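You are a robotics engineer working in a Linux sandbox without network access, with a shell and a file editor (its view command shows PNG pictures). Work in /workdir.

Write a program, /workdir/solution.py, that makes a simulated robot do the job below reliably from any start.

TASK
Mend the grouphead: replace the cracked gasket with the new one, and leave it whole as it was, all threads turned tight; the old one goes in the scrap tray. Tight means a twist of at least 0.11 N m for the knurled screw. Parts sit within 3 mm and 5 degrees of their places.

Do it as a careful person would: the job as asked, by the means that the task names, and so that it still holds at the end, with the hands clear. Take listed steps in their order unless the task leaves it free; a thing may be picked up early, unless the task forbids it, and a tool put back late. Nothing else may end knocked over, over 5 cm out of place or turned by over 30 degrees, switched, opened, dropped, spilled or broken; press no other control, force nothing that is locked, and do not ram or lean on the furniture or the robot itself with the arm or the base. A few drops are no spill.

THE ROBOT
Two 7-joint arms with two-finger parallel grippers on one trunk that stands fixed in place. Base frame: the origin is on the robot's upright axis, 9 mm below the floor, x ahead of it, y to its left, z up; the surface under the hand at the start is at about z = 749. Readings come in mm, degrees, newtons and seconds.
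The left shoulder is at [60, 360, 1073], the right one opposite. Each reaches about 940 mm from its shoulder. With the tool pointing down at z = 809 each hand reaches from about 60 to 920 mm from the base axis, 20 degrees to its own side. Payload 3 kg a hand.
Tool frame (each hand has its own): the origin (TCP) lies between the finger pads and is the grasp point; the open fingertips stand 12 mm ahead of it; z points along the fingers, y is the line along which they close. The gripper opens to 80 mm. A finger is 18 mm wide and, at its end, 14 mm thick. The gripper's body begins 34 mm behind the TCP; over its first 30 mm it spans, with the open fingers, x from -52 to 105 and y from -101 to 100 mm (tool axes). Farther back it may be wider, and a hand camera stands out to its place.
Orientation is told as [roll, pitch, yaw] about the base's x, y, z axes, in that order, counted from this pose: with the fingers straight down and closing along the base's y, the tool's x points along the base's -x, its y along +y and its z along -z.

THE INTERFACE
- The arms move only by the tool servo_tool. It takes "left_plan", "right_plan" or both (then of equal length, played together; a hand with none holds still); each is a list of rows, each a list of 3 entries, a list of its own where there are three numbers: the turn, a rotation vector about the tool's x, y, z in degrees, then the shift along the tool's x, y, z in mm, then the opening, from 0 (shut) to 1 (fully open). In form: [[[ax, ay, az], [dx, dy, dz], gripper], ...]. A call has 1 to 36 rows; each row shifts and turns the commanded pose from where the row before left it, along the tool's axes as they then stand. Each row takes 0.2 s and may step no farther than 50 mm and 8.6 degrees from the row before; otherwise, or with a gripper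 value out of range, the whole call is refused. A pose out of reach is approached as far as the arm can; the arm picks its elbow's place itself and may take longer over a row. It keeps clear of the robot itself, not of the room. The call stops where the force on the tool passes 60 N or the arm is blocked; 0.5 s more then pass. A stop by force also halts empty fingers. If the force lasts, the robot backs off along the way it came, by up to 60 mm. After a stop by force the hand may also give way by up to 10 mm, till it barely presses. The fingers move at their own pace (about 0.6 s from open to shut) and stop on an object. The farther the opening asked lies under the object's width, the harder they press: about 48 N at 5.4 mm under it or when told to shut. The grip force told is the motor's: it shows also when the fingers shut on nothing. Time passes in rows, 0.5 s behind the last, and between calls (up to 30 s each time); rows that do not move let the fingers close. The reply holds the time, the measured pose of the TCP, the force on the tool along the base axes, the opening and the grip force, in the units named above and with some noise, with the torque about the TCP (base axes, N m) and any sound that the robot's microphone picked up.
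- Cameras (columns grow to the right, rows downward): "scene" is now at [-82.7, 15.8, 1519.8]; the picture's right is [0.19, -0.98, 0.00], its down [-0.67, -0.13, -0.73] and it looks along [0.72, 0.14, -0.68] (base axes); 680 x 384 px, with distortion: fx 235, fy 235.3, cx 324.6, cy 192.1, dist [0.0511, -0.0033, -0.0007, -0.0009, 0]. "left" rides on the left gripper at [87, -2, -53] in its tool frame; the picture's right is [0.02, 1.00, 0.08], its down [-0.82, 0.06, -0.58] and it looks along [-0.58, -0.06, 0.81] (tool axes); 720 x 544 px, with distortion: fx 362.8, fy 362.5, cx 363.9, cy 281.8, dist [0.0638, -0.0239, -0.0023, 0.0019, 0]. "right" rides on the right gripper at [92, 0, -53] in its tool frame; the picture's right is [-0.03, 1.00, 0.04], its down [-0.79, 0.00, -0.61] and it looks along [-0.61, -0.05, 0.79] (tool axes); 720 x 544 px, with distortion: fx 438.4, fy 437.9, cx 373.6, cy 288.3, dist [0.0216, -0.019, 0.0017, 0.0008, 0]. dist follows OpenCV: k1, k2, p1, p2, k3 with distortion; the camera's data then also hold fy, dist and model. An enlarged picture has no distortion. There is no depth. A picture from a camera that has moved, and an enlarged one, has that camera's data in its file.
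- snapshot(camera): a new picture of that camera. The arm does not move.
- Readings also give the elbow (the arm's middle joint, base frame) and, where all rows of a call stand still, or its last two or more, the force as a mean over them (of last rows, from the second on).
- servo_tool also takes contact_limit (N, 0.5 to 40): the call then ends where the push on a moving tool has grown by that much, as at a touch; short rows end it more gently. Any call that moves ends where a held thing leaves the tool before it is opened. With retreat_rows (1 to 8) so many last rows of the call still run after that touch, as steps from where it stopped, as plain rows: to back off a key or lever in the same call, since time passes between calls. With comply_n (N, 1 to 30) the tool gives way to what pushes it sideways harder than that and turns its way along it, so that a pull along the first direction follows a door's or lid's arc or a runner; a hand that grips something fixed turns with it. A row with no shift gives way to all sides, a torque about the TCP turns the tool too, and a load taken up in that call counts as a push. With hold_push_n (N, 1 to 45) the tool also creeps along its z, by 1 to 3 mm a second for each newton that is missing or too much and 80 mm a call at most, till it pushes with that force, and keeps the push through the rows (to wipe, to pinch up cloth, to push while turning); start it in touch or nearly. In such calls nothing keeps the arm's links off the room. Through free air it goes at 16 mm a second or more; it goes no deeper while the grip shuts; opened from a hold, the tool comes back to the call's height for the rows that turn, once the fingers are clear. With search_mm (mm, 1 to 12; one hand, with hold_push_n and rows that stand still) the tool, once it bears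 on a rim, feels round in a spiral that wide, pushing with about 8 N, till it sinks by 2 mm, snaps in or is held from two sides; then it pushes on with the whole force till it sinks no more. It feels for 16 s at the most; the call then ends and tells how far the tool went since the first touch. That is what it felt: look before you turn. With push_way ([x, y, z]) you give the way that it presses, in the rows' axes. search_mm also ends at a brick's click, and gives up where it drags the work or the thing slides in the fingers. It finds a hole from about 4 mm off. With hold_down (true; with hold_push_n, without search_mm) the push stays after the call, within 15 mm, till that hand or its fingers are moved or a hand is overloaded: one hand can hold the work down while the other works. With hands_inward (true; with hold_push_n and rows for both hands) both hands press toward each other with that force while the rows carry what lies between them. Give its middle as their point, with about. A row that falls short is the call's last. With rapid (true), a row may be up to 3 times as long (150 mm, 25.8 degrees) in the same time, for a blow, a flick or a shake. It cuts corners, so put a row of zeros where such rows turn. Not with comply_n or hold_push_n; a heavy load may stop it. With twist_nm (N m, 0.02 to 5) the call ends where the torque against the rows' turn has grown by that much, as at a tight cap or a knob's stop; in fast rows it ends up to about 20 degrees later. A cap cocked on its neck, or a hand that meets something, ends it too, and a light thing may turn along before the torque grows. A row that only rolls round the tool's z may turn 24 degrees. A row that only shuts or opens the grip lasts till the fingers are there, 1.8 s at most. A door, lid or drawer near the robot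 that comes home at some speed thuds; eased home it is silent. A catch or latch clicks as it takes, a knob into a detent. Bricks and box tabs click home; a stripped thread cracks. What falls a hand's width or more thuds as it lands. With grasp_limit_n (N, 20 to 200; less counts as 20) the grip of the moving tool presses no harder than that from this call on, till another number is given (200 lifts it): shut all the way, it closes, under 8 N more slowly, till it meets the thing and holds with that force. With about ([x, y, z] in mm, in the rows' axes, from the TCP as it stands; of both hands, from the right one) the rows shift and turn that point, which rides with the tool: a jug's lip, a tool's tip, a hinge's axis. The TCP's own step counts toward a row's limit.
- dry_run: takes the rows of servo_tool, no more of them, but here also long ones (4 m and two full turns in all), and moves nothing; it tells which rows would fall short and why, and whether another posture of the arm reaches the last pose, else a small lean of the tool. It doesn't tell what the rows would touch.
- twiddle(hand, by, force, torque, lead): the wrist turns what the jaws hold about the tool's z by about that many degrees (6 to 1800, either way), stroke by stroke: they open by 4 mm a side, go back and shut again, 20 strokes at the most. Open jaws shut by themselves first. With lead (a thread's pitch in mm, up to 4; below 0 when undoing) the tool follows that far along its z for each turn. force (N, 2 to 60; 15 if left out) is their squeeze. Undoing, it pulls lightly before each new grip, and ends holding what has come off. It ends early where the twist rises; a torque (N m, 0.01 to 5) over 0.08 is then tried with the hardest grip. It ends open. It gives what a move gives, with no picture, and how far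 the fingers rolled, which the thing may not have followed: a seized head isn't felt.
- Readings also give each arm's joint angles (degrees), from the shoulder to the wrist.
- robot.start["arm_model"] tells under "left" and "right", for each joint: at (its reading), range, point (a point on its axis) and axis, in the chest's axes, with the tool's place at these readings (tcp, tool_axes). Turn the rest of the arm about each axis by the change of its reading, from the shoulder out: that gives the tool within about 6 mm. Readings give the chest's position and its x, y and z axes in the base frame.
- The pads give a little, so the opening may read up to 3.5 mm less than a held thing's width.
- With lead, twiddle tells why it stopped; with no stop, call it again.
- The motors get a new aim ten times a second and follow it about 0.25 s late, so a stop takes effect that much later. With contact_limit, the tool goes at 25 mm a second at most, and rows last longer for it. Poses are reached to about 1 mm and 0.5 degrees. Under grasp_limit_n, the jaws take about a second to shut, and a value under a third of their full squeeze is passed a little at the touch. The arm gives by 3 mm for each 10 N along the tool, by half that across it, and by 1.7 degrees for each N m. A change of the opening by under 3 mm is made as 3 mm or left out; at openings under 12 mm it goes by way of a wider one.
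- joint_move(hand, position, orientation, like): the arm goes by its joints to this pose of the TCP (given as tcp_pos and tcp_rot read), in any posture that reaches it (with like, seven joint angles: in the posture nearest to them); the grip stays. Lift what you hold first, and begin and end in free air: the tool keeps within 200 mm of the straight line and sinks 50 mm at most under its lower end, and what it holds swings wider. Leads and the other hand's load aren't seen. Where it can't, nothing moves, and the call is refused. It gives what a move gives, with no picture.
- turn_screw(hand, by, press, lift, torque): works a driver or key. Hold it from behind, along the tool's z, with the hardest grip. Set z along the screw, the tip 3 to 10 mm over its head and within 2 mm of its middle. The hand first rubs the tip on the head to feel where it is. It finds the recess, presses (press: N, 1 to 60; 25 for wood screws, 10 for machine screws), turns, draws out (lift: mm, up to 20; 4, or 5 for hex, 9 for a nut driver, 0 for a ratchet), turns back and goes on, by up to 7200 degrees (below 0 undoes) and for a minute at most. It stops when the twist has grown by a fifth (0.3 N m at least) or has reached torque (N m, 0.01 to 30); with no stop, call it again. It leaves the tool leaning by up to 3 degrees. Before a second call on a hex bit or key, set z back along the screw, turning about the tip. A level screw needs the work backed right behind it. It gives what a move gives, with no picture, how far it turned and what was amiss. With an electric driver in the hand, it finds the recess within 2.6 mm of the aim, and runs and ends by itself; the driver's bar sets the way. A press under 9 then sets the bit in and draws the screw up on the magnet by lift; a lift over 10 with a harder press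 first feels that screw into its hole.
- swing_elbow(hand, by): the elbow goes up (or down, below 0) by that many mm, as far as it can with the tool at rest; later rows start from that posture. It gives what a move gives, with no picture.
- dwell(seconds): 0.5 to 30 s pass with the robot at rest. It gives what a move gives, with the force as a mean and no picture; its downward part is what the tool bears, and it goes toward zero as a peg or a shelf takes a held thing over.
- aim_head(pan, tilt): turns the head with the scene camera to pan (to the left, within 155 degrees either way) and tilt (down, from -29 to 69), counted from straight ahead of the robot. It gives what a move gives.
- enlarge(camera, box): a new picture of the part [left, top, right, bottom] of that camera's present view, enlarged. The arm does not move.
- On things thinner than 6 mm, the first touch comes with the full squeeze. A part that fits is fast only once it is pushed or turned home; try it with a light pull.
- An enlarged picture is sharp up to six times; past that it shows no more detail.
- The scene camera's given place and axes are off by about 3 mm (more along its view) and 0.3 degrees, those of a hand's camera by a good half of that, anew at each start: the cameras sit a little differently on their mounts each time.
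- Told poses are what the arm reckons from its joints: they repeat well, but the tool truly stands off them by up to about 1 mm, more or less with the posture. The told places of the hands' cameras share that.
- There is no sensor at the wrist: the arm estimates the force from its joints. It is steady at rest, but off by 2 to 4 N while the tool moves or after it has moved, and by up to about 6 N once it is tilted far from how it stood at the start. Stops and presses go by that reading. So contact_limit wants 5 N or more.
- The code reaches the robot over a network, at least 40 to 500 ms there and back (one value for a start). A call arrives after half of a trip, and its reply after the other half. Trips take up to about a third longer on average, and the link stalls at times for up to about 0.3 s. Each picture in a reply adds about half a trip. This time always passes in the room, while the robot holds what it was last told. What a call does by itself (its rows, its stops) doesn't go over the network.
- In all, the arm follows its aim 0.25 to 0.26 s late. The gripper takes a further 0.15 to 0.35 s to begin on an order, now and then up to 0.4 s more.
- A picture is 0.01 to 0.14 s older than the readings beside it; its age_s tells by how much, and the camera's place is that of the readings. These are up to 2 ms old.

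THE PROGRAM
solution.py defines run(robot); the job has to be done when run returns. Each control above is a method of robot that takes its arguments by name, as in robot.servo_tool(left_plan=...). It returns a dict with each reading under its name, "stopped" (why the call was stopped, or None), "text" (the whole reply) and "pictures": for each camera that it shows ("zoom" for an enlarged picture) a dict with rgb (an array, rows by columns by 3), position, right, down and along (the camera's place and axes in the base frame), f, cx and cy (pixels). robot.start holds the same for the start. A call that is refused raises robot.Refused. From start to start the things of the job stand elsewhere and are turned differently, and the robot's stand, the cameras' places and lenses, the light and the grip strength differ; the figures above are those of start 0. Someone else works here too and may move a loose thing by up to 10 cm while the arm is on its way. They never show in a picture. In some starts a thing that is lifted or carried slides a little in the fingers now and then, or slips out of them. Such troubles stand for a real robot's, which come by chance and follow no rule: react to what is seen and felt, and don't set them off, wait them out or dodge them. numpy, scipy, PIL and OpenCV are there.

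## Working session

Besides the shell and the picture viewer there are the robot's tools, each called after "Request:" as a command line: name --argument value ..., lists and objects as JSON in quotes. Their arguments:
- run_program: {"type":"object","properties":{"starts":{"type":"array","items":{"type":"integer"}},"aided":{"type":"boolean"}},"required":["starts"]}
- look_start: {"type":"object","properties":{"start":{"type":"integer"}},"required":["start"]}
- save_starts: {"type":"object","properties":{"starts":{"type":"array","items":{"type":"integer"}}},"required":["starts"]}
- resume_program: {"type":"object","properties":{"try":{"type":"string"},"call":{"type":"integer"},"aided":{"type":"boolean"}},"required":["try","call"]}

Start 0 reads:
time: 0.0
left_tcp_pos: [504.6, 281.8, 1029.5]
left_tcp_rot: [0.0, -0.1, 0.2]
left_wrist_force: [0.0, 0.1, 0.0]
left_moment: [-0.01, 0.0, 0.0]
left_width: 80.0
left_finger_force: 0.1
left_joint angles: [4.7, -13.7, 5.2, 140.3, 1.5, 53.2, 9.0]
left_elbow: [64.1, 352.1, 1399.0]
right_tcp_pos: [538.5, -175.1, 1094.7]
right_tcp_rot: [0.0, 0.0, 0.0]
right_wrist_force: [0.0, -0.1, 0.0]
right_moment: [0.01, 0.0, 0.01]
right_width: 80.0
right_finger_force: 0.1
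right_joint angles: [15.2, -7.0, 5.7, 123.0, 0.8, 63.9, 20.5]
right_elbow: [100.0, -341.2, 1397.1]
chest position: [-0.0, -0.2, 1073.2]
chest axes: [[1.0, 0.0002, 0.0], [-0.0002, 1.0, 0.0], [0.0, 0.0, 1.0]]
head pan, tilt: [11.0, 43.1]
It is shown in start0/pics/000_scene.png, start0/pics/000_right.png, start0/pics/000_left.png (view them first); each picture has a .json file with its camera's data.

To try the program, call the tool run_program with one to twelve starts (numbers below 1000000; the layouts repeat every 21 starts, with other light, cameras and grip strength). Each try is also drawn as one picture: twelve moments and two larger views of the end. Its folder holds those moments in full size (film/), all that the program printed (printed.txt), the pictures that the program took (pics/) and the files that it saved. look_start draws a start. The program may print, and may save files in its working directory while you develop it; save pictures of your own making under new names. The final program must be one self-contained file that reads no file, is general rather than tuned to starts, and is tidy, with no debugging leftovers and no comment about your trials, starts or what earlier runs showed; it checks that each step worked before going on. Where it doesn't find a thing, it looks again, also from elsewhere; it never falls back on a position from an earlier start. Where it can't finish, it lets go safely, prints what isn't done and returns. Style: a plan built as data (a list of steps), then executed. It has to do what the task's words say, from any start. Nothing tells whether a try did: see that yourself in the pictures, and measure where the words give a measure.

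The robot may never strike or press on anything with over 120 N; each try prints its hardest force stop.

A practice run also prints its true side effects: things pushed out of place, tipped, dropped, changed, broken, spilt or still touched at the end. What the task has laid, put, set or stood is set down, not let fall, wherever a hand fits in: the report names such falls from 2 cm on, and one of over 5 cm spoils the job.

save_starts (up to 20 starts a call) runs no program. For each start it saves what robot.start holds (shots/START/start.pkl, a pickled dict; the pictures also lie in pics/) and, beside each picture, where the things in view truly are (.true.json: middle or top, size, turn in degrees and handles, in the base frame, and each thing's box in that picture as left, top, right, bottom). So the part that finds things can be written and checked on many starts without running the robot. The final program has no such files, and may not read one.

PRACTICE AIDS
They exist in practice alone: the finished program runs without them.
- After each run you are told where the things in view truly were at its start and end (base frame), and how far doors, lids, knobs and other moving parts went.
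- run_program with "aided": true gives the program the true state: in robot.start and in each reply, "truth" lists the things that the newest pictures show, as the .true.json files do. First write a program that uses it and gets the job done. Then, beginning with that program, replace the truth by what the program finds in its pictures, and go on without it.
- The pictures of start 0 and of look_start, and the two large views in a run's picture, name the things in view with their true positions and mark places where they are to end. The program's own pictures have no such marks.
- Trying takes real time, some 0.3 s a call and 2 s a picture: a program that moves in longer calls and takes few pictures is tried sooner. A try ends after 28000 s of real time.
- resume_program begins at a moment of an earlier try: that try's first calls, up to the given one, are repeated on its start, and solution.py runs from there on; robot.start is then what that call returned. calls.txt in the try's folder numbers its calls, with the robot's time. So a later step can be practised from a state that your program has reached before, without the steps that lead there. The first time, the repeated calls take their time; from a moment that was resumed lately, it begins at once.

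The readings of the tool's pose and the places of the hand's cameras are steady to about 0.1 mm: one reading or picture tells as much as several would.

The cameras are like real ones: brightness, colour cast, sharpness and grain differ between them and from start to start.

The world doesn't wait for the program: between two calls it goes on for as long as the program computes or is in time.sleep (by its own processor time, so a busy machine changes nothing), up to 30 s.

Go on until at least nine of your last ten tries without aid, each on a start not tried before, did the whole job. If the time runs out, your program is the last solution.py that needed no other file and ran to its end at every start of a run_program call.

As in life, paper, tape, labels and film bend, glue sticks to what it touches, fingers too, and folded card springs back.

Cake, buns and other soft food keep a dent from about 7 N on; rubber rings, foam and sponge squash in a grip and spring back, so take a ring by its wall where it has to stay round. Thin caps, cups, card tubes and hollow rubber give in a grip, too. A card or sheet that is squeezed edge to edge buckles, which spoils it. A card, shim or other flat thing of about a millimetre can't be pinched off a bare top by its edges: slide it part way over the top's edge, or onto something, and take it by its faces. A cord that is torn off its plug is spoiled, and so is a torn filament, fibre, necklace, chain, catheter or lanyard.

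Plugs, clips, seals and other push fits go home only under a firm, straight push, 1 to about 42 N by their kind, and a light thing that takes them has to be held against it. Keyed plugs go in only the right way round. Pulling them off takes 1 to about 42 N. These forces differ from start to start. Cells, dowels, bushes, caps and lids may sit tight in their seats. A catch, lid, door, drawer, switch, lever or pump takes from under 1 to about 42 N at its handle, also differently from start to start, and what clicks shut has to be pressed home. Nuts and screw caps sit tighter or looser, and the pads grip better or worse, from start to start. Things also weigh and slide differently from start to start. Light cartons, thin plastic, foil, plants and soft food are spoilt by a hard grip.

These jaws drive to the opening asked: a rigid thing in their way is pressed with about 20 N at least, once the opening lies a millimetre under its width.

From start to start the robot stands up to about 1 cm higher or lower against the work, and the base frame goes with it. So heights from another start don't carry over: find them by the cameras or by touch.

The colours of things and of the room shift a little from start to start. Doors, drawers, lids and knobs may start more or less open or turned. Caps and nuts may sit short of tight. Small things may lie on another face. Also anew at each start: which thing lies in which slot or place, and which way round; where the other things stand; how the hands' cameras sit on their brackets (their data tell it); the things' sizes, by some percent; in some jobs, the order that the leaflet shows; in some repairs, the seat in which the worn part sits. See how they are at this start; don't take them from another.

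```bash
cd /workdir; ls -laR . | head -50; cat start0/pics/*.json; nproc; python3 -c "import cv2,scipy,numpy;print(cv2.__version__,scipy.__version__,numpy.__version__)"
```

```text
.:
total 16
drwxr-xr-x  4 agent agent 4096 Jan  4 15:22 .
drwxr-xr-x 22 root  root  4096 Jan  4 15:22 ..
drwxr-xr-x  2 agent agent 4096 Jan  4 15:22 pics
drwxr-xr-x  3 agent agent 4096 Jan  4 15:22 start0

./pics:
total 8
drwxr-xr-x 2 agent agent 4096 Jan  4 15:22 .
drwxr-xr-x 4 agent agent 4096 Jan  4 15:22 ..

./start0:
total 12
drwxr-xr-x 3 agent agent 4096 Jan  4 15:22 .
drwxr-xr-x 4 agent agent 4096 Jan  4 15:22 ..
drwxr-xr-x 2 agent agent 4096 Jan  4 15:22 pics

./start0/pics:
total 1236
drwxr-xr-x 2 agent agent   4096 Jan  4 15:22 .
drwxr-xr-x 3 agent agent   4096 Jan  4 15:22 ..
-rw-r--r-- 1 agent agent    276 Jan  1  1970 000_left.json
-rw-r--r-- 1 agent agent 409202 Jan  1  1970 000_left.png
-rw-r--r-- 1 agent agent    275 Jan  1  1970 000_right.json
-rw-r--r-- 1 agent agent 473224 Jan  1  1970 000_right.png
-rw-r--r-- 1 agent agent    274 Jan  1  1970 000_scene.json
-rw-r--r-- 1 agent agent 357438 Jan  1  1970 000_scene.png
{"position": [418.1, 280.6, 1082.0], "right": [-0.0205, 0.9961, -0.0858], "down": [0.8142, 0.0664, 0.5767], "along": [0.5802, -0.058, -0.8124], "f": 362.8, "cx": 363.9, "cy": 281.8, "fy": 362.5, "dist": [0.0638, -0.0239, -0.0023, 0.0019, 0], "model": "radial", "age_s": 0.028}{"position": [445.7, -175.7, 1148.5], "right": [0.0291, 0.9986, -0.0424], "down": [0.7936, 0.0026, 0.6084], "along": [0.6077, -0.0514, -0.7925], "f": 438.4, "cx": 373.6, "cy": 288.3, "fy": 437.9, "dist": [0.0216, -0.019, 0.0017, 0.0008, 0], "model": "radial", "age_s": 0.037}{"position": [-82.7, 15.8, 1519.8], "right": [0.1914, -0.9815, 0.0], "down": [-0.6703, -0.1307, -0.7305], "along": [0.717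, 0.1398, -0.6829], "f": 235.0, "cx": 324.6, "cy": 192.1, "fy": 235.3, "dist": [0.0511, -0.0033, -0.0007, -0.0009, 0], "model": "radial", "age_s": 0.034}2
4.12.0 1.16.1 2.3.5
```

View /workdir/start0/pics/000_scene.png

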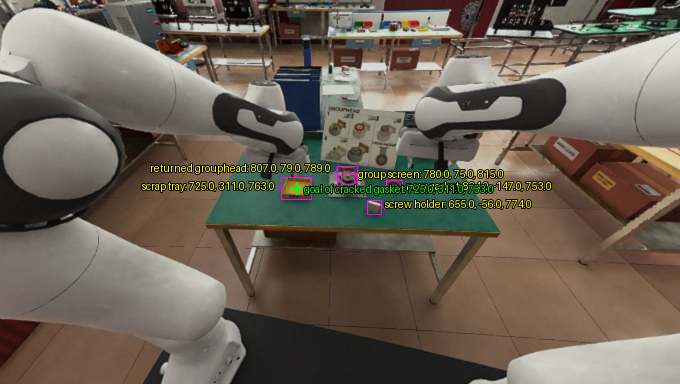

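View /workdir/start0/pics/000_right.png

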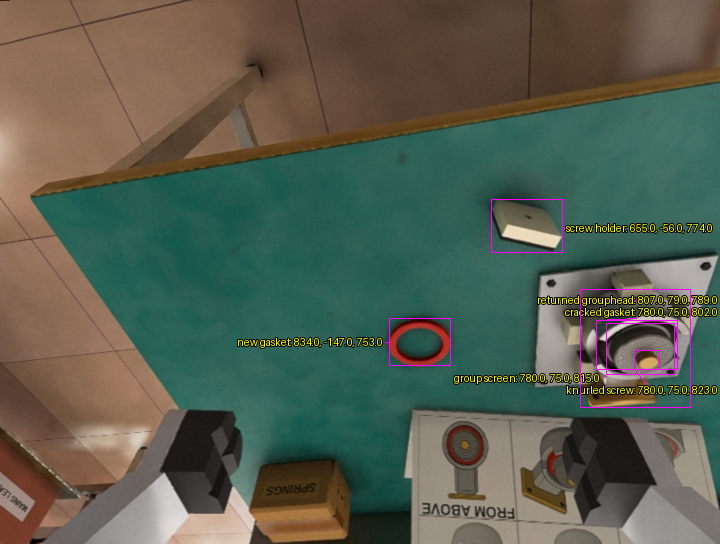

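View /workdir/start0/pics/000_left.png

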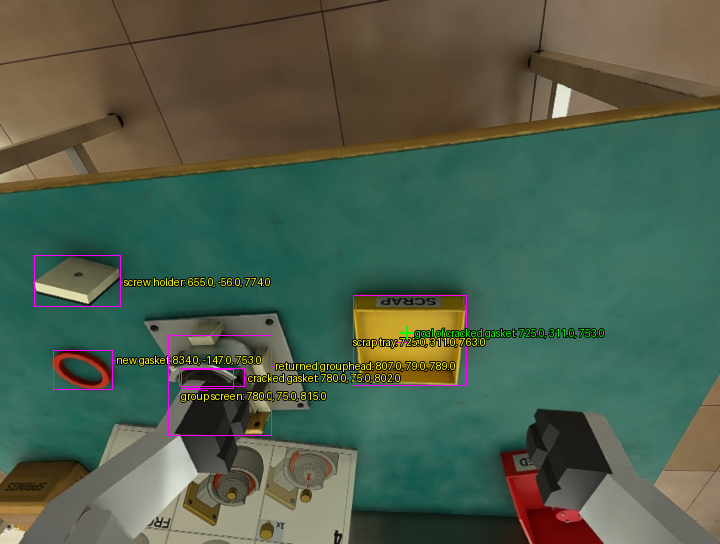

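Request:
save_starts --starts '[0,1,2,3,4,5,6,7,8,9,10,11,12,13,14,15,16,17,18,19]'

```text
shots/0: start.pkl, pics/000_scene.true.json, pics/000_right.true.json, pics/000_left.true.json
shots/1: start.pkl, pics/000_scene.true.json, pics/000_right.true.json, pics/000_left.true.json
shots/2: start.pkl, 
shots/3: start.pkl, pics/000_scene.true.json, pics/000_right.true.json, pics/000_left.true.json
shots/4: start.pkl, pics/000_scene.true.json, pics/000_right.true.json, pics/000_left.true.json
shots/5: start.pkl, pics/000_scene.true.json, pics/000_right.true.json, pics/000_left.true.json
shots/6: start.pkl, pics/000_scene.true.json, pics/000_right.true.json, pics/000_left.true.json
shots/7: start.pkl, pics/000_scene.true.json, pics/000_right.true.json, pics/000_left.true.json
shots/8: start.pkl, pics/000_scene.true.json, pics/000_right.true.json, pics/000_left.true.json
shots/9: start.pkl, pics/000_scene.true.json, pics/000_right.true.json, pics/000_left.true.json
shots/10: start.pkl, pics/000_scene.true.json, pics/000_right.true.json, pics/000_left.true.json
shots/11: start.pkl, pics/000_scene.true.json, pics/000_right.true.json, pics/000_left.true.json
shots/12: start.pkl, pics/000_scene.true.json, pics/000_right.true.json, pics/000_left.true.json
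shots/13: start.pkl, pics/000_scene.true.json, pics/000_right.true.json, pics/000_left.true.json
shots/14: start.pkl, pics/000_scene.true.json, pics/000_right.true.json, pics/000_left.true.json
shots/15: start.pkl, 
shots/16: start.pkl, pics/000_scene.true.json, pics/000_right.true.json, pics/000_left.true.json
shots/17: start.pkl, pics/000_scene.true.json, pics/000_right.true.json, pics/000_left.true.json
shots/18: start.pkl, pics/000_scene.true.json, pics/000_right.true.json, pics/000_left.true.json
shots/19: start.pkl, pics/000_scene.true.json, pics/000_right.true.json, pics/000_left.true.json
```

Request:
look_start --start 1

```text
time: 0.0
left_tcp_pos: [454.6, 271.4, 1019.0]
left_tcp_rot: [0.0, 0.0, 0.0]
left_wrist_force: [0.0, -0.2, 0.1]
left_moment: [0.03, 0.01, 0.0]
left_width: 79.9
left_finger_force: 0.0
left_joint angles: [5.7, -21.3, 6.9, 149.1, 3.2, 52.1, 10.2]
left_elbow: [21.0, 354.0, 1396.9]
right_tcp_pos: [679.9, -117.2, 1009.6]
right_tcp_rot: [0.0, -0.1, 0.0]
right_wrist_force: [0.2, 0.0, 0.0]
right_moment: [0.0, 0.05, 0.01]
right_width: 79.9
right_finger_force: 0.1
right_joint angles: [18.1, 23.5, 3.9, 95.4, -1.8, 61.1, 22.5]
right_elbow: [250.2, -292.0, 1329.9]
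chest position: [0.0, 0.2, 1073.0]
chest axes: [[1.0, 0.0, 0.0], [0.0, 1.0, 0.0], [0.0, 0.0, 1.0]]
head pan, tilt: [8.6, 40.8]
pictures: runs/002_start1/pics/000_scene.png, runs/002_start1/pics/000_right.png, runs/002_start1/pics/000_left.png
```

```bash
cd /workdir; ls -R shots/0 shots/2; cat shots/0/pics/000_right.true.json; echo; python3 -c "
import pickle
d=pickle.load(open('shots/0/start.pkl','rb'))
for k,v in d.items():
    if k=='pictures':
        for c,p in v.items(): print(c,{a:(b.shape if a=='rgb' else b) for a,b in p.items()})
    else: print(k,repr(v))
"
```

```text
shots/0:
pics
start.pkl

shots/0/pics:
000_left.json
000_left.png
000_left.true.json
000_right.json
000_right.png
000_right.true.json
000_scene.json
000_scene.png
000_scene.true.json

shots/2:
pics
start.pkl

shots/2/pics:
000_left.json
000_left.png
000_right.json
000_right.png
000_scene.json
000_scene.png
{"time_s": 0.0, "things": [{"name": "new gasket", "centre": [834.0, -147.0, 753.0], "size": [75.0, 73.0, 9.0], "yaw": 120.0, "tilt": 0, "foot_top_z": [749.0, 757.0], "box": [389, 318, 450, 365]}, {"name": "group screen", "centre": [780.0, 75.0, 815.0], "size": [62.0, 62.0, 16.0], "yaw": -81.0, "tilt": 0, "foot_top_z": [807.0, 823.0], "box": [606, 323, 674, 374]}, {"name": "knurled screw", "centre": [780.0, 75.0, 823.0], "size": [19.0, 19.0, 20.0], "yaw": -81.0, "tilt": 0, "foot_top_z": [813.0, 833.0], "box": [634, 350, 659, 369]}, {"name": "cracked gasket", "centre": [780.0, 75.0, 802.0], "size": [75.0, 73.0, 9.0], "yaw": -81.0, "tilt": 0, "foot_top_z": [798.0, 807.0], "box": [596, 320, 677, 369]}, {"name": "scrap tray", "top": [725.0, 311.0, 753.0], "size": [110.0, 110.0], "yaw": -86.0}, {"name": "scrap tray", "centre": [725.0, 311.0, 763.0], "size": [120.0, 120.0, 29.0], "yaw": -86.0, "tilt":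 0, "foot_top_z": [749.0, 777.0]}, {"name": "screw holder", "centre": [655.0, -56.0, 774.0], "size": [51.0, 51.0, 16.0], "yaw": -105.0, "tilt": 90, "foot_top_z": [749.0, 800.0], "box": [491, 199, 562, 252]}, {"name": "returned grouphead", "centre": [807.0, 79.0, 789.0], "size": [95.0, 148.0, 64.0], "yaw": -81.0, "tilt": 0, "foot_top_z": [757.0, 821.0], "box": [580, 289, 690, 407]}]}
stopped None
text 'time: 0.0\nleft_tcp_pos: [504.6, 281.8, 1029.5]\nleft_tcp_rot: [0.0, -0.1, 0.2]\nleft_wrist_force: [0.0, 0.1, 0.0]\nleft_moment: [-0.01, 0.0, 0.0]\nleft_width: 80.0\nleft_finger_force: 0.1\nleft_joint angles: [4.7, -13.7, 5.2, 140.3, 1.5, 53.2, 9.0]\nleft_elbow: [64.1, 352.1, 1399.0]\nright_tcp_pos: [538.5, -175.1, 1094.7]\nright_tcp_rot: [0.0, 0.0, 0.0]\nright_wrist_force: [0.0, -0.1, 0.0]\nright_moment: [0.01, 0.0, 0.01]\nright_width: 80.0\nright_finger_force: 0.1\nright_joint angles: [15.2, -7.0, 5.7, 123.0, 0.8, 63.9, 20.5]\nright_elbow: [100.0, -341.2, 1397.1]\nchest position: [-0.0, -0.2, 1073.2]\nchest axes: [[1.0, 0.0002, 0.0], [-0.0002, 1.0, 0.0], [0.0, 0.0, 1.0]]\nhead pan, tilt: [11.0, 43.1]'
time 0.0
left_tcp_pos [504.6, 281.8, 1029.5]
left_tcp_rot [0.0, -0.1, 0.2]
left_wrist_force [0.0, 0.1, 0.0]
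left_moment [-0.01, 0.0, 0.0]
left_width 80.0
left_finger_force 0.1
left_joint angles [4.7, -13.7, 5.2, 140.3, 1.5, 53.2, 9.0]
left_elbow [64.1, 352.1, 1399.0]
right_tcp_pos [538.5, -175.1, 1094.7]
right_tcp_rot [0.0, 0.0, 0.0]
right_wrist_force [0.0, -0.1, 0.0]
right_moment [0.01, 0.0, 0.01]
right_width 80.0
right_finger_force 0.1
right_joint angles [15.2, -7.0, 5.7, 123.0, 0.8, 63.9, 20.5]
right_elbow [100.0, -341.2, 1397.1]
chest position [-0.0, -0.2, 1073.2]
chest axes [[1.0, 0.0002, 0.0], [-0.0002, 1.0, 0.0], [0.0, 0.0, 1.0]]
head pan, tilt [11.0, 43.1]
scene {'position': array([ -82.7,   15.8, 1519.8]), 'right': array([ 0.1914, -0.9815,  0.    ]), 'down': array([-0.6703, -0.1307, -0.7305]), 'along': array([ 0.717 ,  0.1398, -0.6829]), 'f': 235.0, 'cx': 324.6, 'cy': 192.1, 'fy': 235.3, 'dist': array([ 0.0511, -0.0033, -0.0007, -0.0009,  0.    ]), 'model': 'radial', 'age_s': 0.034, 'rgb': (384, 680, 3)}
right {'position': array([ 445.7, -175.7, 1148.5]), 'right': array([ 0.0291,  0.9986, -0.0424]), 'down': array([0.7936, 0.0026, 0.6084]), 'along': array([ 0.6077, -0.0514, -0.7925]), 'f': 438.4, 'cx': 373.6, 'cy': 288.3, 'fy': 437.9, 'dist': array([ 0.0216, -0.019 ,  0.0017,  0.0008,  0.    ]), 'model': 'radial', 'age_s': 0.037, 'rgb': (544, 720, 3)}
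left {'position': array([ 418.1,  280.6, 1082. ]), 'right': array([-0.0205,  0.9961, -0.0858]), 'down': array([0.8142, 0.0664, 0.5767]), 'along': array([ 0.5802, -0.058 , -0.8124]), 'f': 362.8, 'cx': 363.9, 'cy': 281.8, 'fy': 362.5, 'dist': array([ 0.0638, -0.0239, -0.0023,  0.0019,  0.    ]), 'model': 'radial', 'age_s': 0.028, 'rgb': (544, 720, 3)}
arm_model {'left': {'at': [4.69, -13.68, 5.18, 140.3, 1.53, 53.21, 8.95], 'range': [[-164.0, 164.0], [-99.0, 99.0], [-164.0, 164.0], [6.0, 174.0], [-164.0, 164.0], [-33.0, 179.0], [-209.0, 119.0]], 'point': [[60.0, 360.0, 0.0], [60.0, 360.0, 0.0], [-14.5, 366.1, 307.0], [64.4, 352.2, 326.5], [417.2, 295.3, 163.4], [417.2, 295.3, 163.4], [504.4, 281.8, 56.6]], 'axis': [[0.0, 0.0, -1.0], [0.0817, 0.9967, 0.0], [0.2358, -0.0193, -0.9716], [0.1688, 0.9854, 0.0213], [-0.7927, 0.1228, 0.5971], [0.1531, 0.9882, -0.0001], [-0.0022, 0.0004, 1.0]], 'slides': [False, False, False, False, False, False, False], 'tcp': [504.6, 281.7, -43.4], 'tool_axes': [[-1.0, -0.0025, -0.0022], [-0.0025, 1.0, -0.0004], [0.0022, -0.0004, -1.0]]}, 'right': {'at': [15.16, -6.95, 5.72, 123.02, 0.81, 63.93, 20.47], 'range': [[-164.0, 164.0], [-99.0, 99.0], [-164.0, 164.0], [6.0, 174.0], [-164.0, 164.0], [-33.0, 179.0], [-209.0, 119.0]], 'point': [[60.0, -360.0, 0.0], [60.0, -360.0, 0.0], [23.1, -370.0, 313.7], [99.6, -340.7, 323.6], [456.2, -206.2, 228.7], [456.2, -206.2, 228.7], [538.5, -175.4, 121.7]], 'axis': [[0.0, 0.0, 1.0], [-0.2616, 0.9652, 0.0], [-0.1168, -0.0317, 0.9927], [-0.3558, 0.9345, -0.0121], [0.8411, 0.3146, -0.44], [-0.3501, 0.9367, 0.0006], [-0.0007, 0.0003, -1.0]], 'slides': [False, False, False, False, False, False, False], 'tcp': [538.5, -175.3, 21.7], 'tool_axes': [[-1.0, -0.0004, 0.0007], [-0.0004, 1.0, 0.0003], [-0.0007, 0.0003, -1.0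]]}}
```

View /workdir/runs/002_start1/pics/000_right.png

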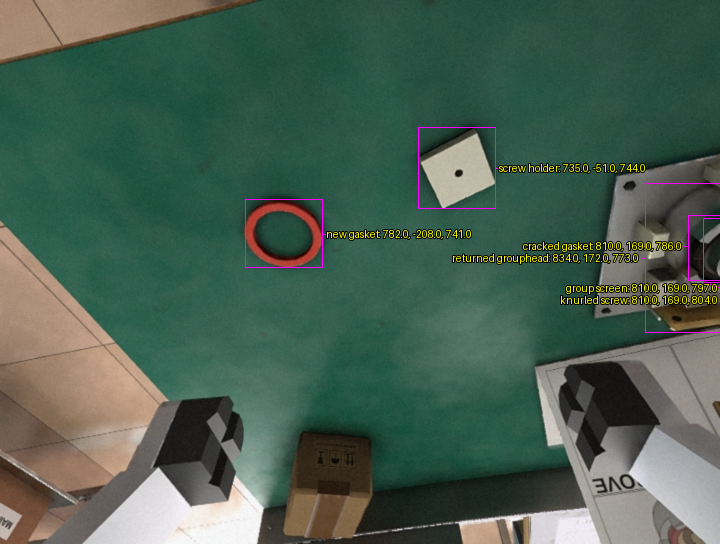

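View /workdir/runs/002_start1/pics/000_scene.png

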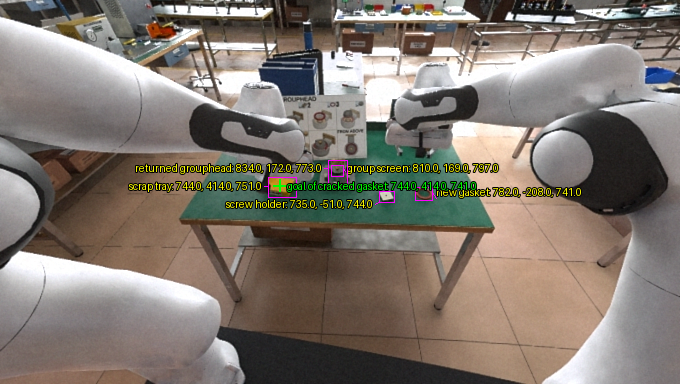

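```bash
cd /workdir; cat > tab.py <<'E'
import json,glob,pickle,sys
for s in sorted(int(x.split('/')[1]) for x in glob.glob('shots/*')):
    seen={}
    for f in glob.glob(f'shots/{s}/pics/*.true.json'):
        for t in json.load(open(f))['things']:
            seen[(t['name'],'top' in t)]=t
    d=pickle.load(open(f'shots/{s}/start.pkl','rb'))
    print('== start',s,d['left_tcp_pos'],d['right_tcp_pos'],d['head pan, tilt'],[ (c,p['f'],p['rgb'].shape[:2]) for c,p in d['pictures'].items()])
    for k in sorted(seen):
        t=seen[k]
        print('  %-20s'%k[0],t.get('centre',t.get('top')),t['size'],t['yaw'],t.get('tilt'),t.get('foot_top_z'))
E
python3 tab.py | sed 's/\.0//g'
```

```text
== start 0 [504.6, 281.8, 1029.5] [538.5, -175.1, 1094.7] [11, 43.1] [('scene', 235, (384, 680)), ('right', 438.4, (544, 720)), ('left', 362.8, (544, 720))]
  cracked gasket       [780, 75, 802] [75, 73, 9] -81 0 [798, 807]
  group screen         [780, 75, 815] [62, 62, 16] -81 0 [807, 823]
  knurled screw        [780, 75, 823] [19, 19, 20] -81 0 [813, 833]
  new gasket           [834, -147, 753] [75, 73, 9] 120 0 [749, 757]
  returned grouphead   [807, 79, 789] [95, 148, 64] -81 0 [757, 821]
  scrap tray           [725, 311, 763] [120, 120, 29] -86 0 [749, 777]
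  scrap tray           [725, 311, 753] [110, 110] -86 None None
  screw holder         [655, -56, 774] [51, 51, 16] -105 90 [749, 800]
== start 1 [454.6, 271.4, 1019] [679.9, -117.2, 1009.6] [8.6, 40.8] [('scene', 264.9, (384, 680)), ('right', 398.7, (544, 720)), ('left', 360.7, (544, 720))]
  cracked gasket       [810, 169, 786] [68, 67, 8] -83 0 [782, 790]
  group screen         [810, 169, 797] [57, 57, 14] -83 0 [790, 804]
  knurled screw        [810, 169, 804] [17, 17, 18] -83 0 [796, 813]
  new gasket           [782, -208, 741] [68, 67, 8] 16 0 [737, 745]
  returned grouphead   [834, 172, 773] [86, 135, 58] -83 0 [744, 803]
  scrap tray           [744, 414, 751] [129, 129, 29] -94 0 [737, 766]
  scrap tray           [744, 414, 741] [118, 118] -94 None None
  screw holder         [735, -51, 744] [47, 47, 15] -68 0 [737, 752]
== start 2 [517.7, 242.2, 1101.2] [574, -223.5, 1051.2] [-18.1, 41.9] [('scene', 256.2, (384, 680)), ('right', 370.1, (544, 720)), ('left', 375.9, (544, 720))]
== start 3 [542.7, 320.3, 1103.2] [660.8, -162, 1081.9] [4.7, 40.4] [('scene', 279, (384, 680)), ('right', 412.5, (544, 720)), ('left', 386.9, (544, 720))]
  cracked gasket       [769, 89, 803] [76, 74, 9] -78 0 [799, 808]
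  group screen         [769, 89, 816] [63, 63, 16] -78 0 [808, 824]
  knurled screw        [769, 89, 825] [19, 19, 20] -78 0 [815, 835]
  new gasket           [733, -171, 753] [76, 74, 9] 93 0 [749, 758]
  returned grouphead   [795, 95, 790] [96, 151, 65] -78 0 [757, 823]
  scrap tray           [719, 311, 762] [123, 123, 26] -77 0 [749, 775]
  scrap tray           [719, 311, 753] [112, 112] -77 None None
  screw holder         [671, -96, 757] [52, 52, 17] -63 0 [749, 766]
== start 4 [581.1, 195.6, 1095.2] [578.6, -300.4, 1106.9] [-3.4, 41.5] [('scene', 280.6, (384, 680)), ('right', 401.6, (544, 720)), ('left', 369.4, (544, 720))]
  cracked gasket       [775, -10, 804] [77, 75, 9] -96 0 [799, 808]
  group screen         [775, -10, 816] [64, 64, 16] -96 0 [808, 824]
  knurled screw        [775, -10, 825] [19, 19, 20] -96 0 [815, 835]
  new gasket           [647, -289, 753] [77, 75, 9] -68 0 [748, 757]
  returned grouphead   [802, -13, 790] [97, 152, 66] -96 0 [757, 823]
  scrap tray           [762, 246, 762] [117, 117, 28] -77 0 [748, 777]
  scrap tray           [762, 246, 752] [107, 107] -77 None None
  screw holder         [625, -165, 757] [53, 53, 17] -40 0 [748, 765]
== start 5 [567.4, 267.5, 1102.1] [674, -181.6, 1043.1] [5.9, 40.7] [('scene', 257.2, (384, 680)), ('right', 435.5, (544, 720)), ('left', 409.8, (544, 720))]
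  cracked gasket       [791, 78, 796] [74, 72, 9] -83 0 [791, 800]
  group screen         [791, 78, 808] [61, 61, 15] -83 0 [800, 816]
  knurled screw        [791, 78, 816] [18, 18, 19] -83 0 [807, 826]
  new gasket           [857, -161, 747] [74, 72, 9] 165 0 [743, 751]
  returned grouphead   [817, 81, 783] [93, 146, 63] -83 0 [751, 814]
  scrap tray           [754, 337, 756] [123, 123, 27] -77 0 [743, 770]
  scrap tray           [754, 337, 747] [113, 113] -77 None None
  screw holder         [711, -117, 751] [51, 51, 16] -62 0 [743, 759]
== start 6 [588.7, 213.1, 1099.6] [505.9, -274.2, 1068.8] [-0.5, 40.3] [('scene', 334, (384, 680)), ('right', 399.9, (544, 720)), ('left', 364.3, (544, 720))]
  cracked gasket       [793, -33, 799] [77, 75, 9] -90 0 [794, 803]
  group screen         [793, -33, 812] [64, 64, 16] -90 0 [804, 820]
  knurled screw        [793, -33, 820] [19, 19, 20] -90 0 [810, 830]
  new gasket           [813, -184, 748] [77, 75, 9] -122 0 [744, 753]
  scrap tray           [775, 194, 757] [113, 113, 27] -104 0 [744, 771]
  scrap tray           [775, 194, 748] [104, 104] -104 None None
  screw holder         [700, -205, 752] [53, 53, 17] -137 0 [744, 761]
== start 7 [607.3, 298.7, 1063.3] [643.4, -170.2, 1064.7] [7.1, 41.8] [('scene', 249.1, (384, 680)), ('right', 400.2, (544, 720)), ('left', 442.1, (544, 720))]
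  cracked gasket       [778, 88, 790] [70, 68, 8] -79 0 [786, 794]
  group screen         [778, 88, 802] [58, 58, 15] -79 0 [795, 809]
  knurled screw        [778, 88, 810] [17, 17, 18] -79 0 [801, 819]
  new gasket           [825, -123, 745] [70, 68, 8] 34 0 [741, 749]
  returned grouphead   [802, 93, 778] [88, 138, 60] -79 0 [748, 808]
  scrap tray           [722, 319, 755] [130, 130, 30] -60 0 [740, 770]
  scrap tray           [722, 319, 745] [119, 119] -60 None None
  screw holder         [676, -133, 748] [48, 48, 15] -39 0 [740, 756]
== start 8 [584.1, 137.5, 1070.9] [559.8, -253.6, 1013.6] [0.9, 40.9] [('scene', 321.2, (384, 680)), ('right', 408, (544, 720)), ('left', 413.2, (544, 720))]
  cracked gasket       [790, -77, 800] [74, 72, 9] -87 0 [796, 805]
  group screen         [790, -77, 813] [61, 61, 15] -87 0 [805, 820]
  knurled screw        [790, -77, 821] [18, 18, 19] -87 0 [811, 830]
  new gasket           [903, -219, 752] [74, 72, 9] -131 0 [747, 756]
  returned grouphead   [816, -76, 787] [93, 146, 63] -87 0 [755, 819]
  scrap tray           [773, 160, 760] [125, 125, 26] -98 0 [747, 774]
  scrap tray           [773, 160, 751] [114, 114] -98 None None
  screw holder         [741, -265, 773] [51, 51, 16] 111 90 [747, 798]
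== start 9 [628.6, 237.6, 1102.2] [565.7, -348.6, 1081.3] [3.2, 42.5] [('scene', 253.9, (384, 680)), ('right', 385.5, (544, 720)), ('left', 396.3, (544, 720))]
  cracked gasket       [779, -74, 797] [72, 70, 8] -81 0 [793, 801]
  group screen         [779, -74, 809] [59, 59, 15] -81 0 [801, 816]
  knurled screw        [779, -74, 816] [18, 18, 19] -81 0 [807, 826]
  new gasket           [865, -214, 750] [72, 70, 8] -60 0 [745, 754]
  scrap tray           [711, 170, 759] [124, 124, 26] -92 0 [745, 772]
  scrap tray           [711, 170, 749] [114, 114] -92 None None
  screw holder         [753, -272, 770] [49, 49, 16] 102 90 [745, 794]
== start 10 [598.7, 190.1, 1109.4] [498.4, -284.6, 1074] [-4.9, 40.6] [('scene', 313.3, (384, 680)), ('right', 372.7, (544, 720)), ('left', 429.9, (544, 720))]
  cracked gasket       [781, -137, 800] [71, 69, 8] -94 0 [796, 804]
  group screen         [781, -137, 812] [59, 59, 15] -94 0 [804, 819]
  knurled screw        [781, -137, 820] [17, 17, 18] -94 0 [810, 829]
  new gasket           [859, -396, 753] [71, 69, 8] -179 0 [749, 757]
  returned grouphead   [806, -139, 787] [89, 140, 61] -94 0 [757, 818]
  scrap tray           [765, 110, 762] [114, 114, 26] -93 0 [749, 775]
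  scrap tray           [765, 110, 753] [104, 104] -93 None None
  screw holder         [694, -335, 757] [49, 49, 16] -142 0 [749, 765]
== start 11 [595.9, 337.3, 1100] [648.8, -189.6, 1061.5] [10.3, 40.5] [('scene', 313.2, (384, 680)), ('right', 414, (544, 720)), ('left', 369.9, (544, 720))]
  cracked gasket       [784, 129, 795] [74, 72, 9] -75 0 [791, 800]
  group screen         [784, 129, 807] [61, 61, 15] -75 0 [800, 815]
  knurled screw        [784, 129, 816] [18, 18, 19] -75 0 [806, 825]
  new gasket           [802, -117, 747] [74, 72, 9] 68 0 [742, 751]
  returned grouphead   [809, 135, 782] [93, 146, 63] -75 0 [750, 814]
  scrap tray           [725, 356, 757] [122, 122, 29] -74 0 [742, 772]
  scrap tray           [725, 356, 747] [112, 112] -74 None None
  screw holder         [682, -42, 750] [51, 51, 16] -64 0 [742, 759]
== start 12 [561.5, 170.3, 1044.2] [463.7, -281.4, 1028.6] [-9.1, 41.3] [('scene', 320, (384, 680)), ('right', 446.3, (544, 720)), ('left', 377.6, (544, 720))]
  cracked gasket       [753, -141, 797] [75, 73, 9] -94 0 [792, 801]
  group screen         [753, -141, 809] [62, 62, 16] -94 0 [802, 817]
  knurled screw        [753, -141, 818] [19, 19, 20] -94 0 [808, 828]
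  new gasket           [684, -436, 747] [75, 73, 9] -149 0 [743, 752]
  returned grouphead   [780, -143, 783] [95, 149, 65] -94 0 [751, 816]
  scrap tray           [737, 122, 757] [116, 116, 28] -84 0 [743, 771]
  scrap tray           [737, 122, 747] [106, 106] -84 None None
  screw holder         [606, -316, 751] [52, 52, 17] -97 0 [743, 759]
== start 13 [481.7, 295.5, 1037.4] [583.1, -124.7, 1041.7] [16.3, 41.7] [('scene', 275, (384, 680)), ('right', 465.3, (544, 720)), ('left', 381.2, (544, 720))]
  cracked gasket       [748, 180, 801] [76, 75, 9] -77 0 [796, 805]
  group screen         [748, 180, 813] [63, 63, 16] -77 0 [806, 821]
  knurled screw        [748, 180, 822] [19, 19, 20] -77 0 [812, 832]
  new gasket           [792, -73, 750] [76, 75, 9] 21 0 [746, 755]
  returned grouphead   [774, 186, 787] [96, 151, 65] -77 0 [754, 820]
  scrap tray           [702, 412, 760] [116, 116, 27] -93 0 [746, 773]
  scrap tray           [702, 412, 750] [106, 106] -93 None None
  screw holder         [694, -30, 754] [52, 52, 17] -45 0 [746, 763]
== start 14 [472.7, 227.9, 1084.1] [622.9, -223.7, 1017.6] [0.7, 44.3] [('scene', 252.5, (384, 680)), ('right', 344.9, (544, 720)), ('left', 441.5, (544, 720))]
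  cracked gasket       [754, 40, 782] [69, 67, 8] -88 0 [777, 786]
  group screen         [754, 40, 793] [57, 57, 14] -88 0 [786, 800]
  knurled screw        [754, 40, 801] [17, 17, 18] -88 0 [792, 810]
  new gasket           [884, -110, 736] [69, 67, 8] -153 0 [732, 740]
  returned grouphead   [779, 41, 769] [87, 136, 59] -88 0 [740, 799]
  scrap tray           [720, 264, 747] [128, 128, 30] -95 0 [732, 762]
  scrap tray           [720, 264, 736] [117, 117] -95 None None
  screw holder         [705, -101, 740] [47, 47, 15] -144 0 [732, 747]
== start 15 [409.1, 32.3, 1064.6] [486.7, -472.1, 1007] [-19.3, 42.3] [('scene', 333.5, (384, 680)), ('right', 376.4, (544, 720)), ('left', 355, (544, 720))]
== start 16 [622.1, 196.7, 1102.1] [604.7, -311.4, 1003.9] [-2.4, 41.8] [('scene', 256, (384, 680)), ('right', 428.1, (544, 720)), ('left', 391.9, (544, 720))]
  cracked gasket       [768, -116, 791] [78, 76, 9] -92 0 [786, 795]
  group screen         [768, -116, 804] [65, 65, 16] -92 0 [796, 812]
  knurled screw        [768, -116, 813] [19, 19, 20] -92 0 [802, 823]
  new gasket           [792, -271, 740] [78, 76, 9] -62 0 [735, 744]
  returned grouphead   [796, -117, 777] [98, 154, 67] -92 0 [744, 810]
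  scrap tray           [753, 122, 749] [119, 119, 27] -103 0 [735, 762]
  scrap tray           [753, 122, 739] [109, 109] -103 None None
  screw holder         [676, -282, 744] [53, 53, 17] -69 0 [735, 752]
== start 17 [499.6, 251.3, 1046.1] [519.6, -205.3, 1028.4] [-2.5, 43.7] [('scene', 247.6, (384, 680)), ('right', 388.4, (544, 720)), ('left', 396.1, (544, 720))]
  cracked gasket       [750, 8, 803] [75, 73, 9] -86 0 [799, 808]
  group screen         [750, 8, 816] [62, 62, 16] -86 0 [808, 824]
  knurled screw        [750, 8, 824] [19, 19, 20] -86 0 [814, 834]
  new gasket           [799, -156, 754] [75, 73, 9] 179 0 [750, 758]
  returned grouphead   [777, 9, 790] [95, 148, 64] -86 0 [758, 822]
  scrap tray           [718, 245, 763] [114, 114, 27] -70 0 [750, 776]
  scrap tray           [718, 245, 753] [104, 104] -70 None None
  screw holder         [674, -185, 758] [51, 51, 16] -135 0 [750, 766]
== start 18 [529.8, 237.7, 1061.1] [579.4, -294.8, 1094] [1, 40.9] [('scene', 278.4, (384, 680)), ('right', 411.1, (544, 720)), ('left', 381.1, (544, 720))]
  cracked gasket       [766, 5, 797] [78, 76, 9] -97 0 [792, 801]
  group screen         [766, 5, 810] [65, 65, 16] -97 0 [801, 818]
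  knurled screw        [766, 5, 818] [19, 19, 20] -97 0 [808, 828]
  new gasket           [774, -209, 745] [78, 76, 9] 3 0 [741, 750]
  scrap tray           [759, 258, 755] [128, 128, 29] -113 0 [741, 770]
  scrap tray           [759, 258, 745] [118, 118] -113 None None
  screw holder         [608, -163, 749] [54, 54, 17] -154 0 [741, 758]
== start 19 [529.2, 373.5, 1080.7] [481.5, -58.7, 1014.9] [14, 41.9] [('scene', 313.3, (384, 680)), ('right', 399.7, (544, 720)), ('left', 444.7, (544, 720))]
  cracked gasket       [753, 244, 784] [75, 73, 9] -77 0 [779, 788]
  group screen         [753, 244, 796] [62, 62, 16] -77 0 [788, 804]
  knurled screw        [753, 244, 804] [18, 18, 19] -77 0 [794, 814]
  new gasket           [747, -53, 735] [75, 73, 9] -166 0 [730, 739]
  returned grouphead   [779, 250, 770] [94, 147, 64] -77 0 [738, 802]
  scrap tray           [675, 483, 744] [123, 123, 28] -84 0 [730, 758]
  scrap tray           [675, 483, 734] [113, 113] -84 None None
  screw holder         [714, 82, 738] [51, 51, 16] -30 0 [730, 747]
```

Request:
save_starts --starts '[20,23,36,21,22]'

```text
shots/20: start.pkl, pics/000_scene.true.json, pics/000_right.true.json, pics/000_left.true.json
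shots/23: start.pkl, 
shots/36: start.pkl, 
shots/21: start.pkl, pics/000_scene.true.json, pics/000_right.true.json, pics/000_left.true.json
shots/22: start.pkl, pics/000_scene.true.json, pics/000_right.true.json, pics/000_left.true.json
```

```bash
cd /workdir; cat > mont.py <<'E'
import sys,cv2,numpy as np
def mont(files,out,cols=3,w=660):
    ims=[]
    for f in files:
        im=cv2.imread(f) if isinstance(f,str) else f
        h=int(im.shape[0]*w/im.shape[1]); im=cv2.resize(im,(w,h),interpolation=cv2.INTER_AREA if w<im.shape[1] else cv2.INTER_CUBIC)
        if isinstance(f,str): cv2.putText(im,'/'.join(f.split('/')[-3:]),(5,15),0,0.45,(0,255,255),1)
        ims.append(im)
    H=max(i.shape[0] for i in ims)
    ims=[np.pad(i,((0,H-i.shape[0]),(0,0),(0,0))) for i in ims]
    while len(ims)%cols: ims.append(np.zeros_like(ims[0]))
    cv2.imwrite(out,np.vstack([np.hstack(ims[i:i+cols]) for i in range(0,len(ims),cols)]))
if __name__=='__main__':
    mont(sys.argv[4:],sys.argv[1],int(sys.argv[2]),int(sys.argv[3]))
E
python3 mont.py /tmp/m.png 3 660 shots/{2,15}/pics/000_{scene,right,left}.png
```

```text
(no output)
```

View /tmp/m.png

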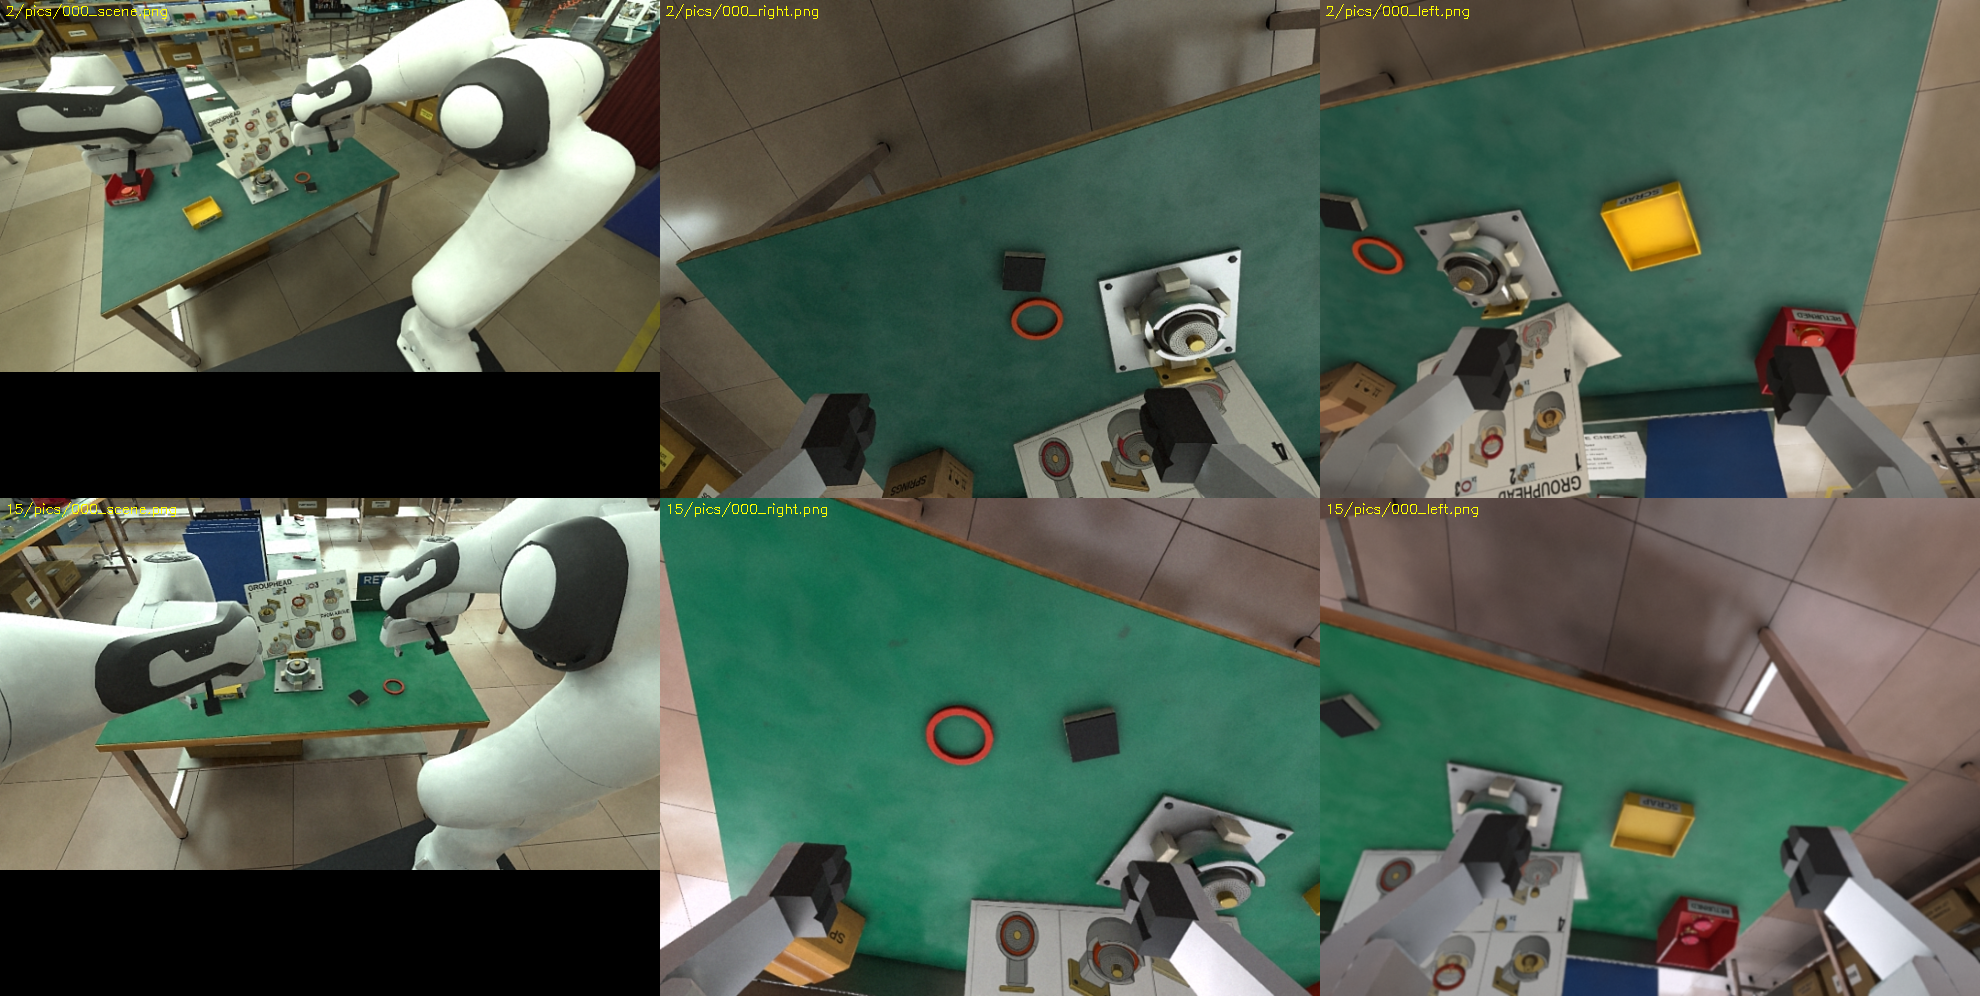

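```bash
cd /workdir; cat > lib0.py <<'E'
import numpy as np, cv2, pickle
from scipy.spatial.transform import Rotation as Rot
R0=np.diag([-1.,1.,-1.])
def Rof(rpy): return Rot.from_euler('xyz',rpy,degrees=True).as_matrix()@R0
class B:
    def __init__(s,robot):
        s.r=robot; s.last=robot.start; s.g={h:min(1,robot.start[h+'_width']/80) if robot.start[h+'_finger_force']<3 else 0 for h in('left','right')}
    def call(s,name,**k):
        s.last2=getattr(s.r,name)(**k)
        if 'left_tcp_pos' in s.last2: s.last=s.last2
        return s.last2
    def pose(s,h): return np.array(s.last[h+'_tcp_pos'],float),Rof(s.last[h+'_tcp_rot'])
    def rows(s,h,p,R=None,g=None,step=45,ang=8,frm=None):
        p0,Ra=frm or s.pose(h)
        if R is None: R=Ra
        if g is None: g=s.g[h]
        rv=Rot.from_matrix(Ra.T@R).as_rotvec()
        n=max(1,int(np.ceil(max(np.linalg.norm(np.array(p)-p0)/step,np.degrees(np.linalg.norm(rv))/ang))))
        rows=[];Rc=Ra
        for i in range(n):
            rows.append([np.degrees(rv/n).tolist(),(Rc.T@(np.array(p)-p0)/n).tolist(),g])
            Rc=Rc@Rot.from_rotvec(rv/n).as_matrix()
        return rows
    def go(s,h,p,R=None,g=None,step=45,ang=8,tag='',**k):
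        rows=s.rows(h,p,R,g,step,ang)
        if g is not None: s.g[h]=g
        for i in range(0,len(rows),36):
            r=s.call('servo_tool',**{h+'_plan':rows[i:i+36]},**k)
            if r['stopped']: break
        s.show(h,tag+' go %s'%np.round(p,1))
        return r
    def grip(s,h,g,n=1,**k):
        s.g[h]=g
        r=s.call('servo_tool',**{h+'_plan':[[[0,0,0],[0,0,0],g]]*n},**k); s.show(h,'grip %.2f'%g); return r
    def show(s,h,tag=''):
        r=s.last
        print(tag,'t',r['time'],h,r[h+'_tcp_pos'],r[h+'_tcp_rot'],'F',r[h+'_wrist_force'],'M',r[h+'_moment'],'w',r[h+'_width'],r[h+'_finger_force'],r['stopped'])
def truth(r):
    return {t['name']+('_top' if 'top' in t else ''):t for t in (r['truth']['things'] if isinstance(r['truth'],dict) else r['truth'])}
E
cat lib0.py > solution.py; cat >> solution.py <<'E'
def run(robot):
    b=B(robot)
    print(robot.start['truth'])
    r=b.call('enlarge',camera='scene',box=[310,100,420,175]); print(r['text'],r.keys(),{k:(v if k!='rgb' else v.shape) for k,v in r['pictures']['zoom'].items()})
    c=np.array([780,75,815.])
    r=b.go('left',[450,400,1050]); print(r['text'],r.keys(),r['pictures'].keys())
    h='right'
    b.go(h,[740,75,1000],Rof([0,0,0]))
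    r=b.call('snapshot',camera=h); print(r['text'],r.keys())
    b.go(h,[740,75,1020],Rof([0,-30,0]))
    b.call('snapshot',camera=h)
    b.go(h,[780,75,900],Rof([0,0,0]))
    b.call('snapshot',camera=h)
    for yaw in (0,50,100,-45):
        R=Rof([0,0,yaw])
        p=c+R@np.array([30,0,-55])
        b.go(h,p,R)
        b.call('snapshot',camera=h)
        b.call('enlarge',camera=h,box=[190,150,550,422])
        print(b.last[h+'_joint angles'])
E
```

```text
(no output)
```

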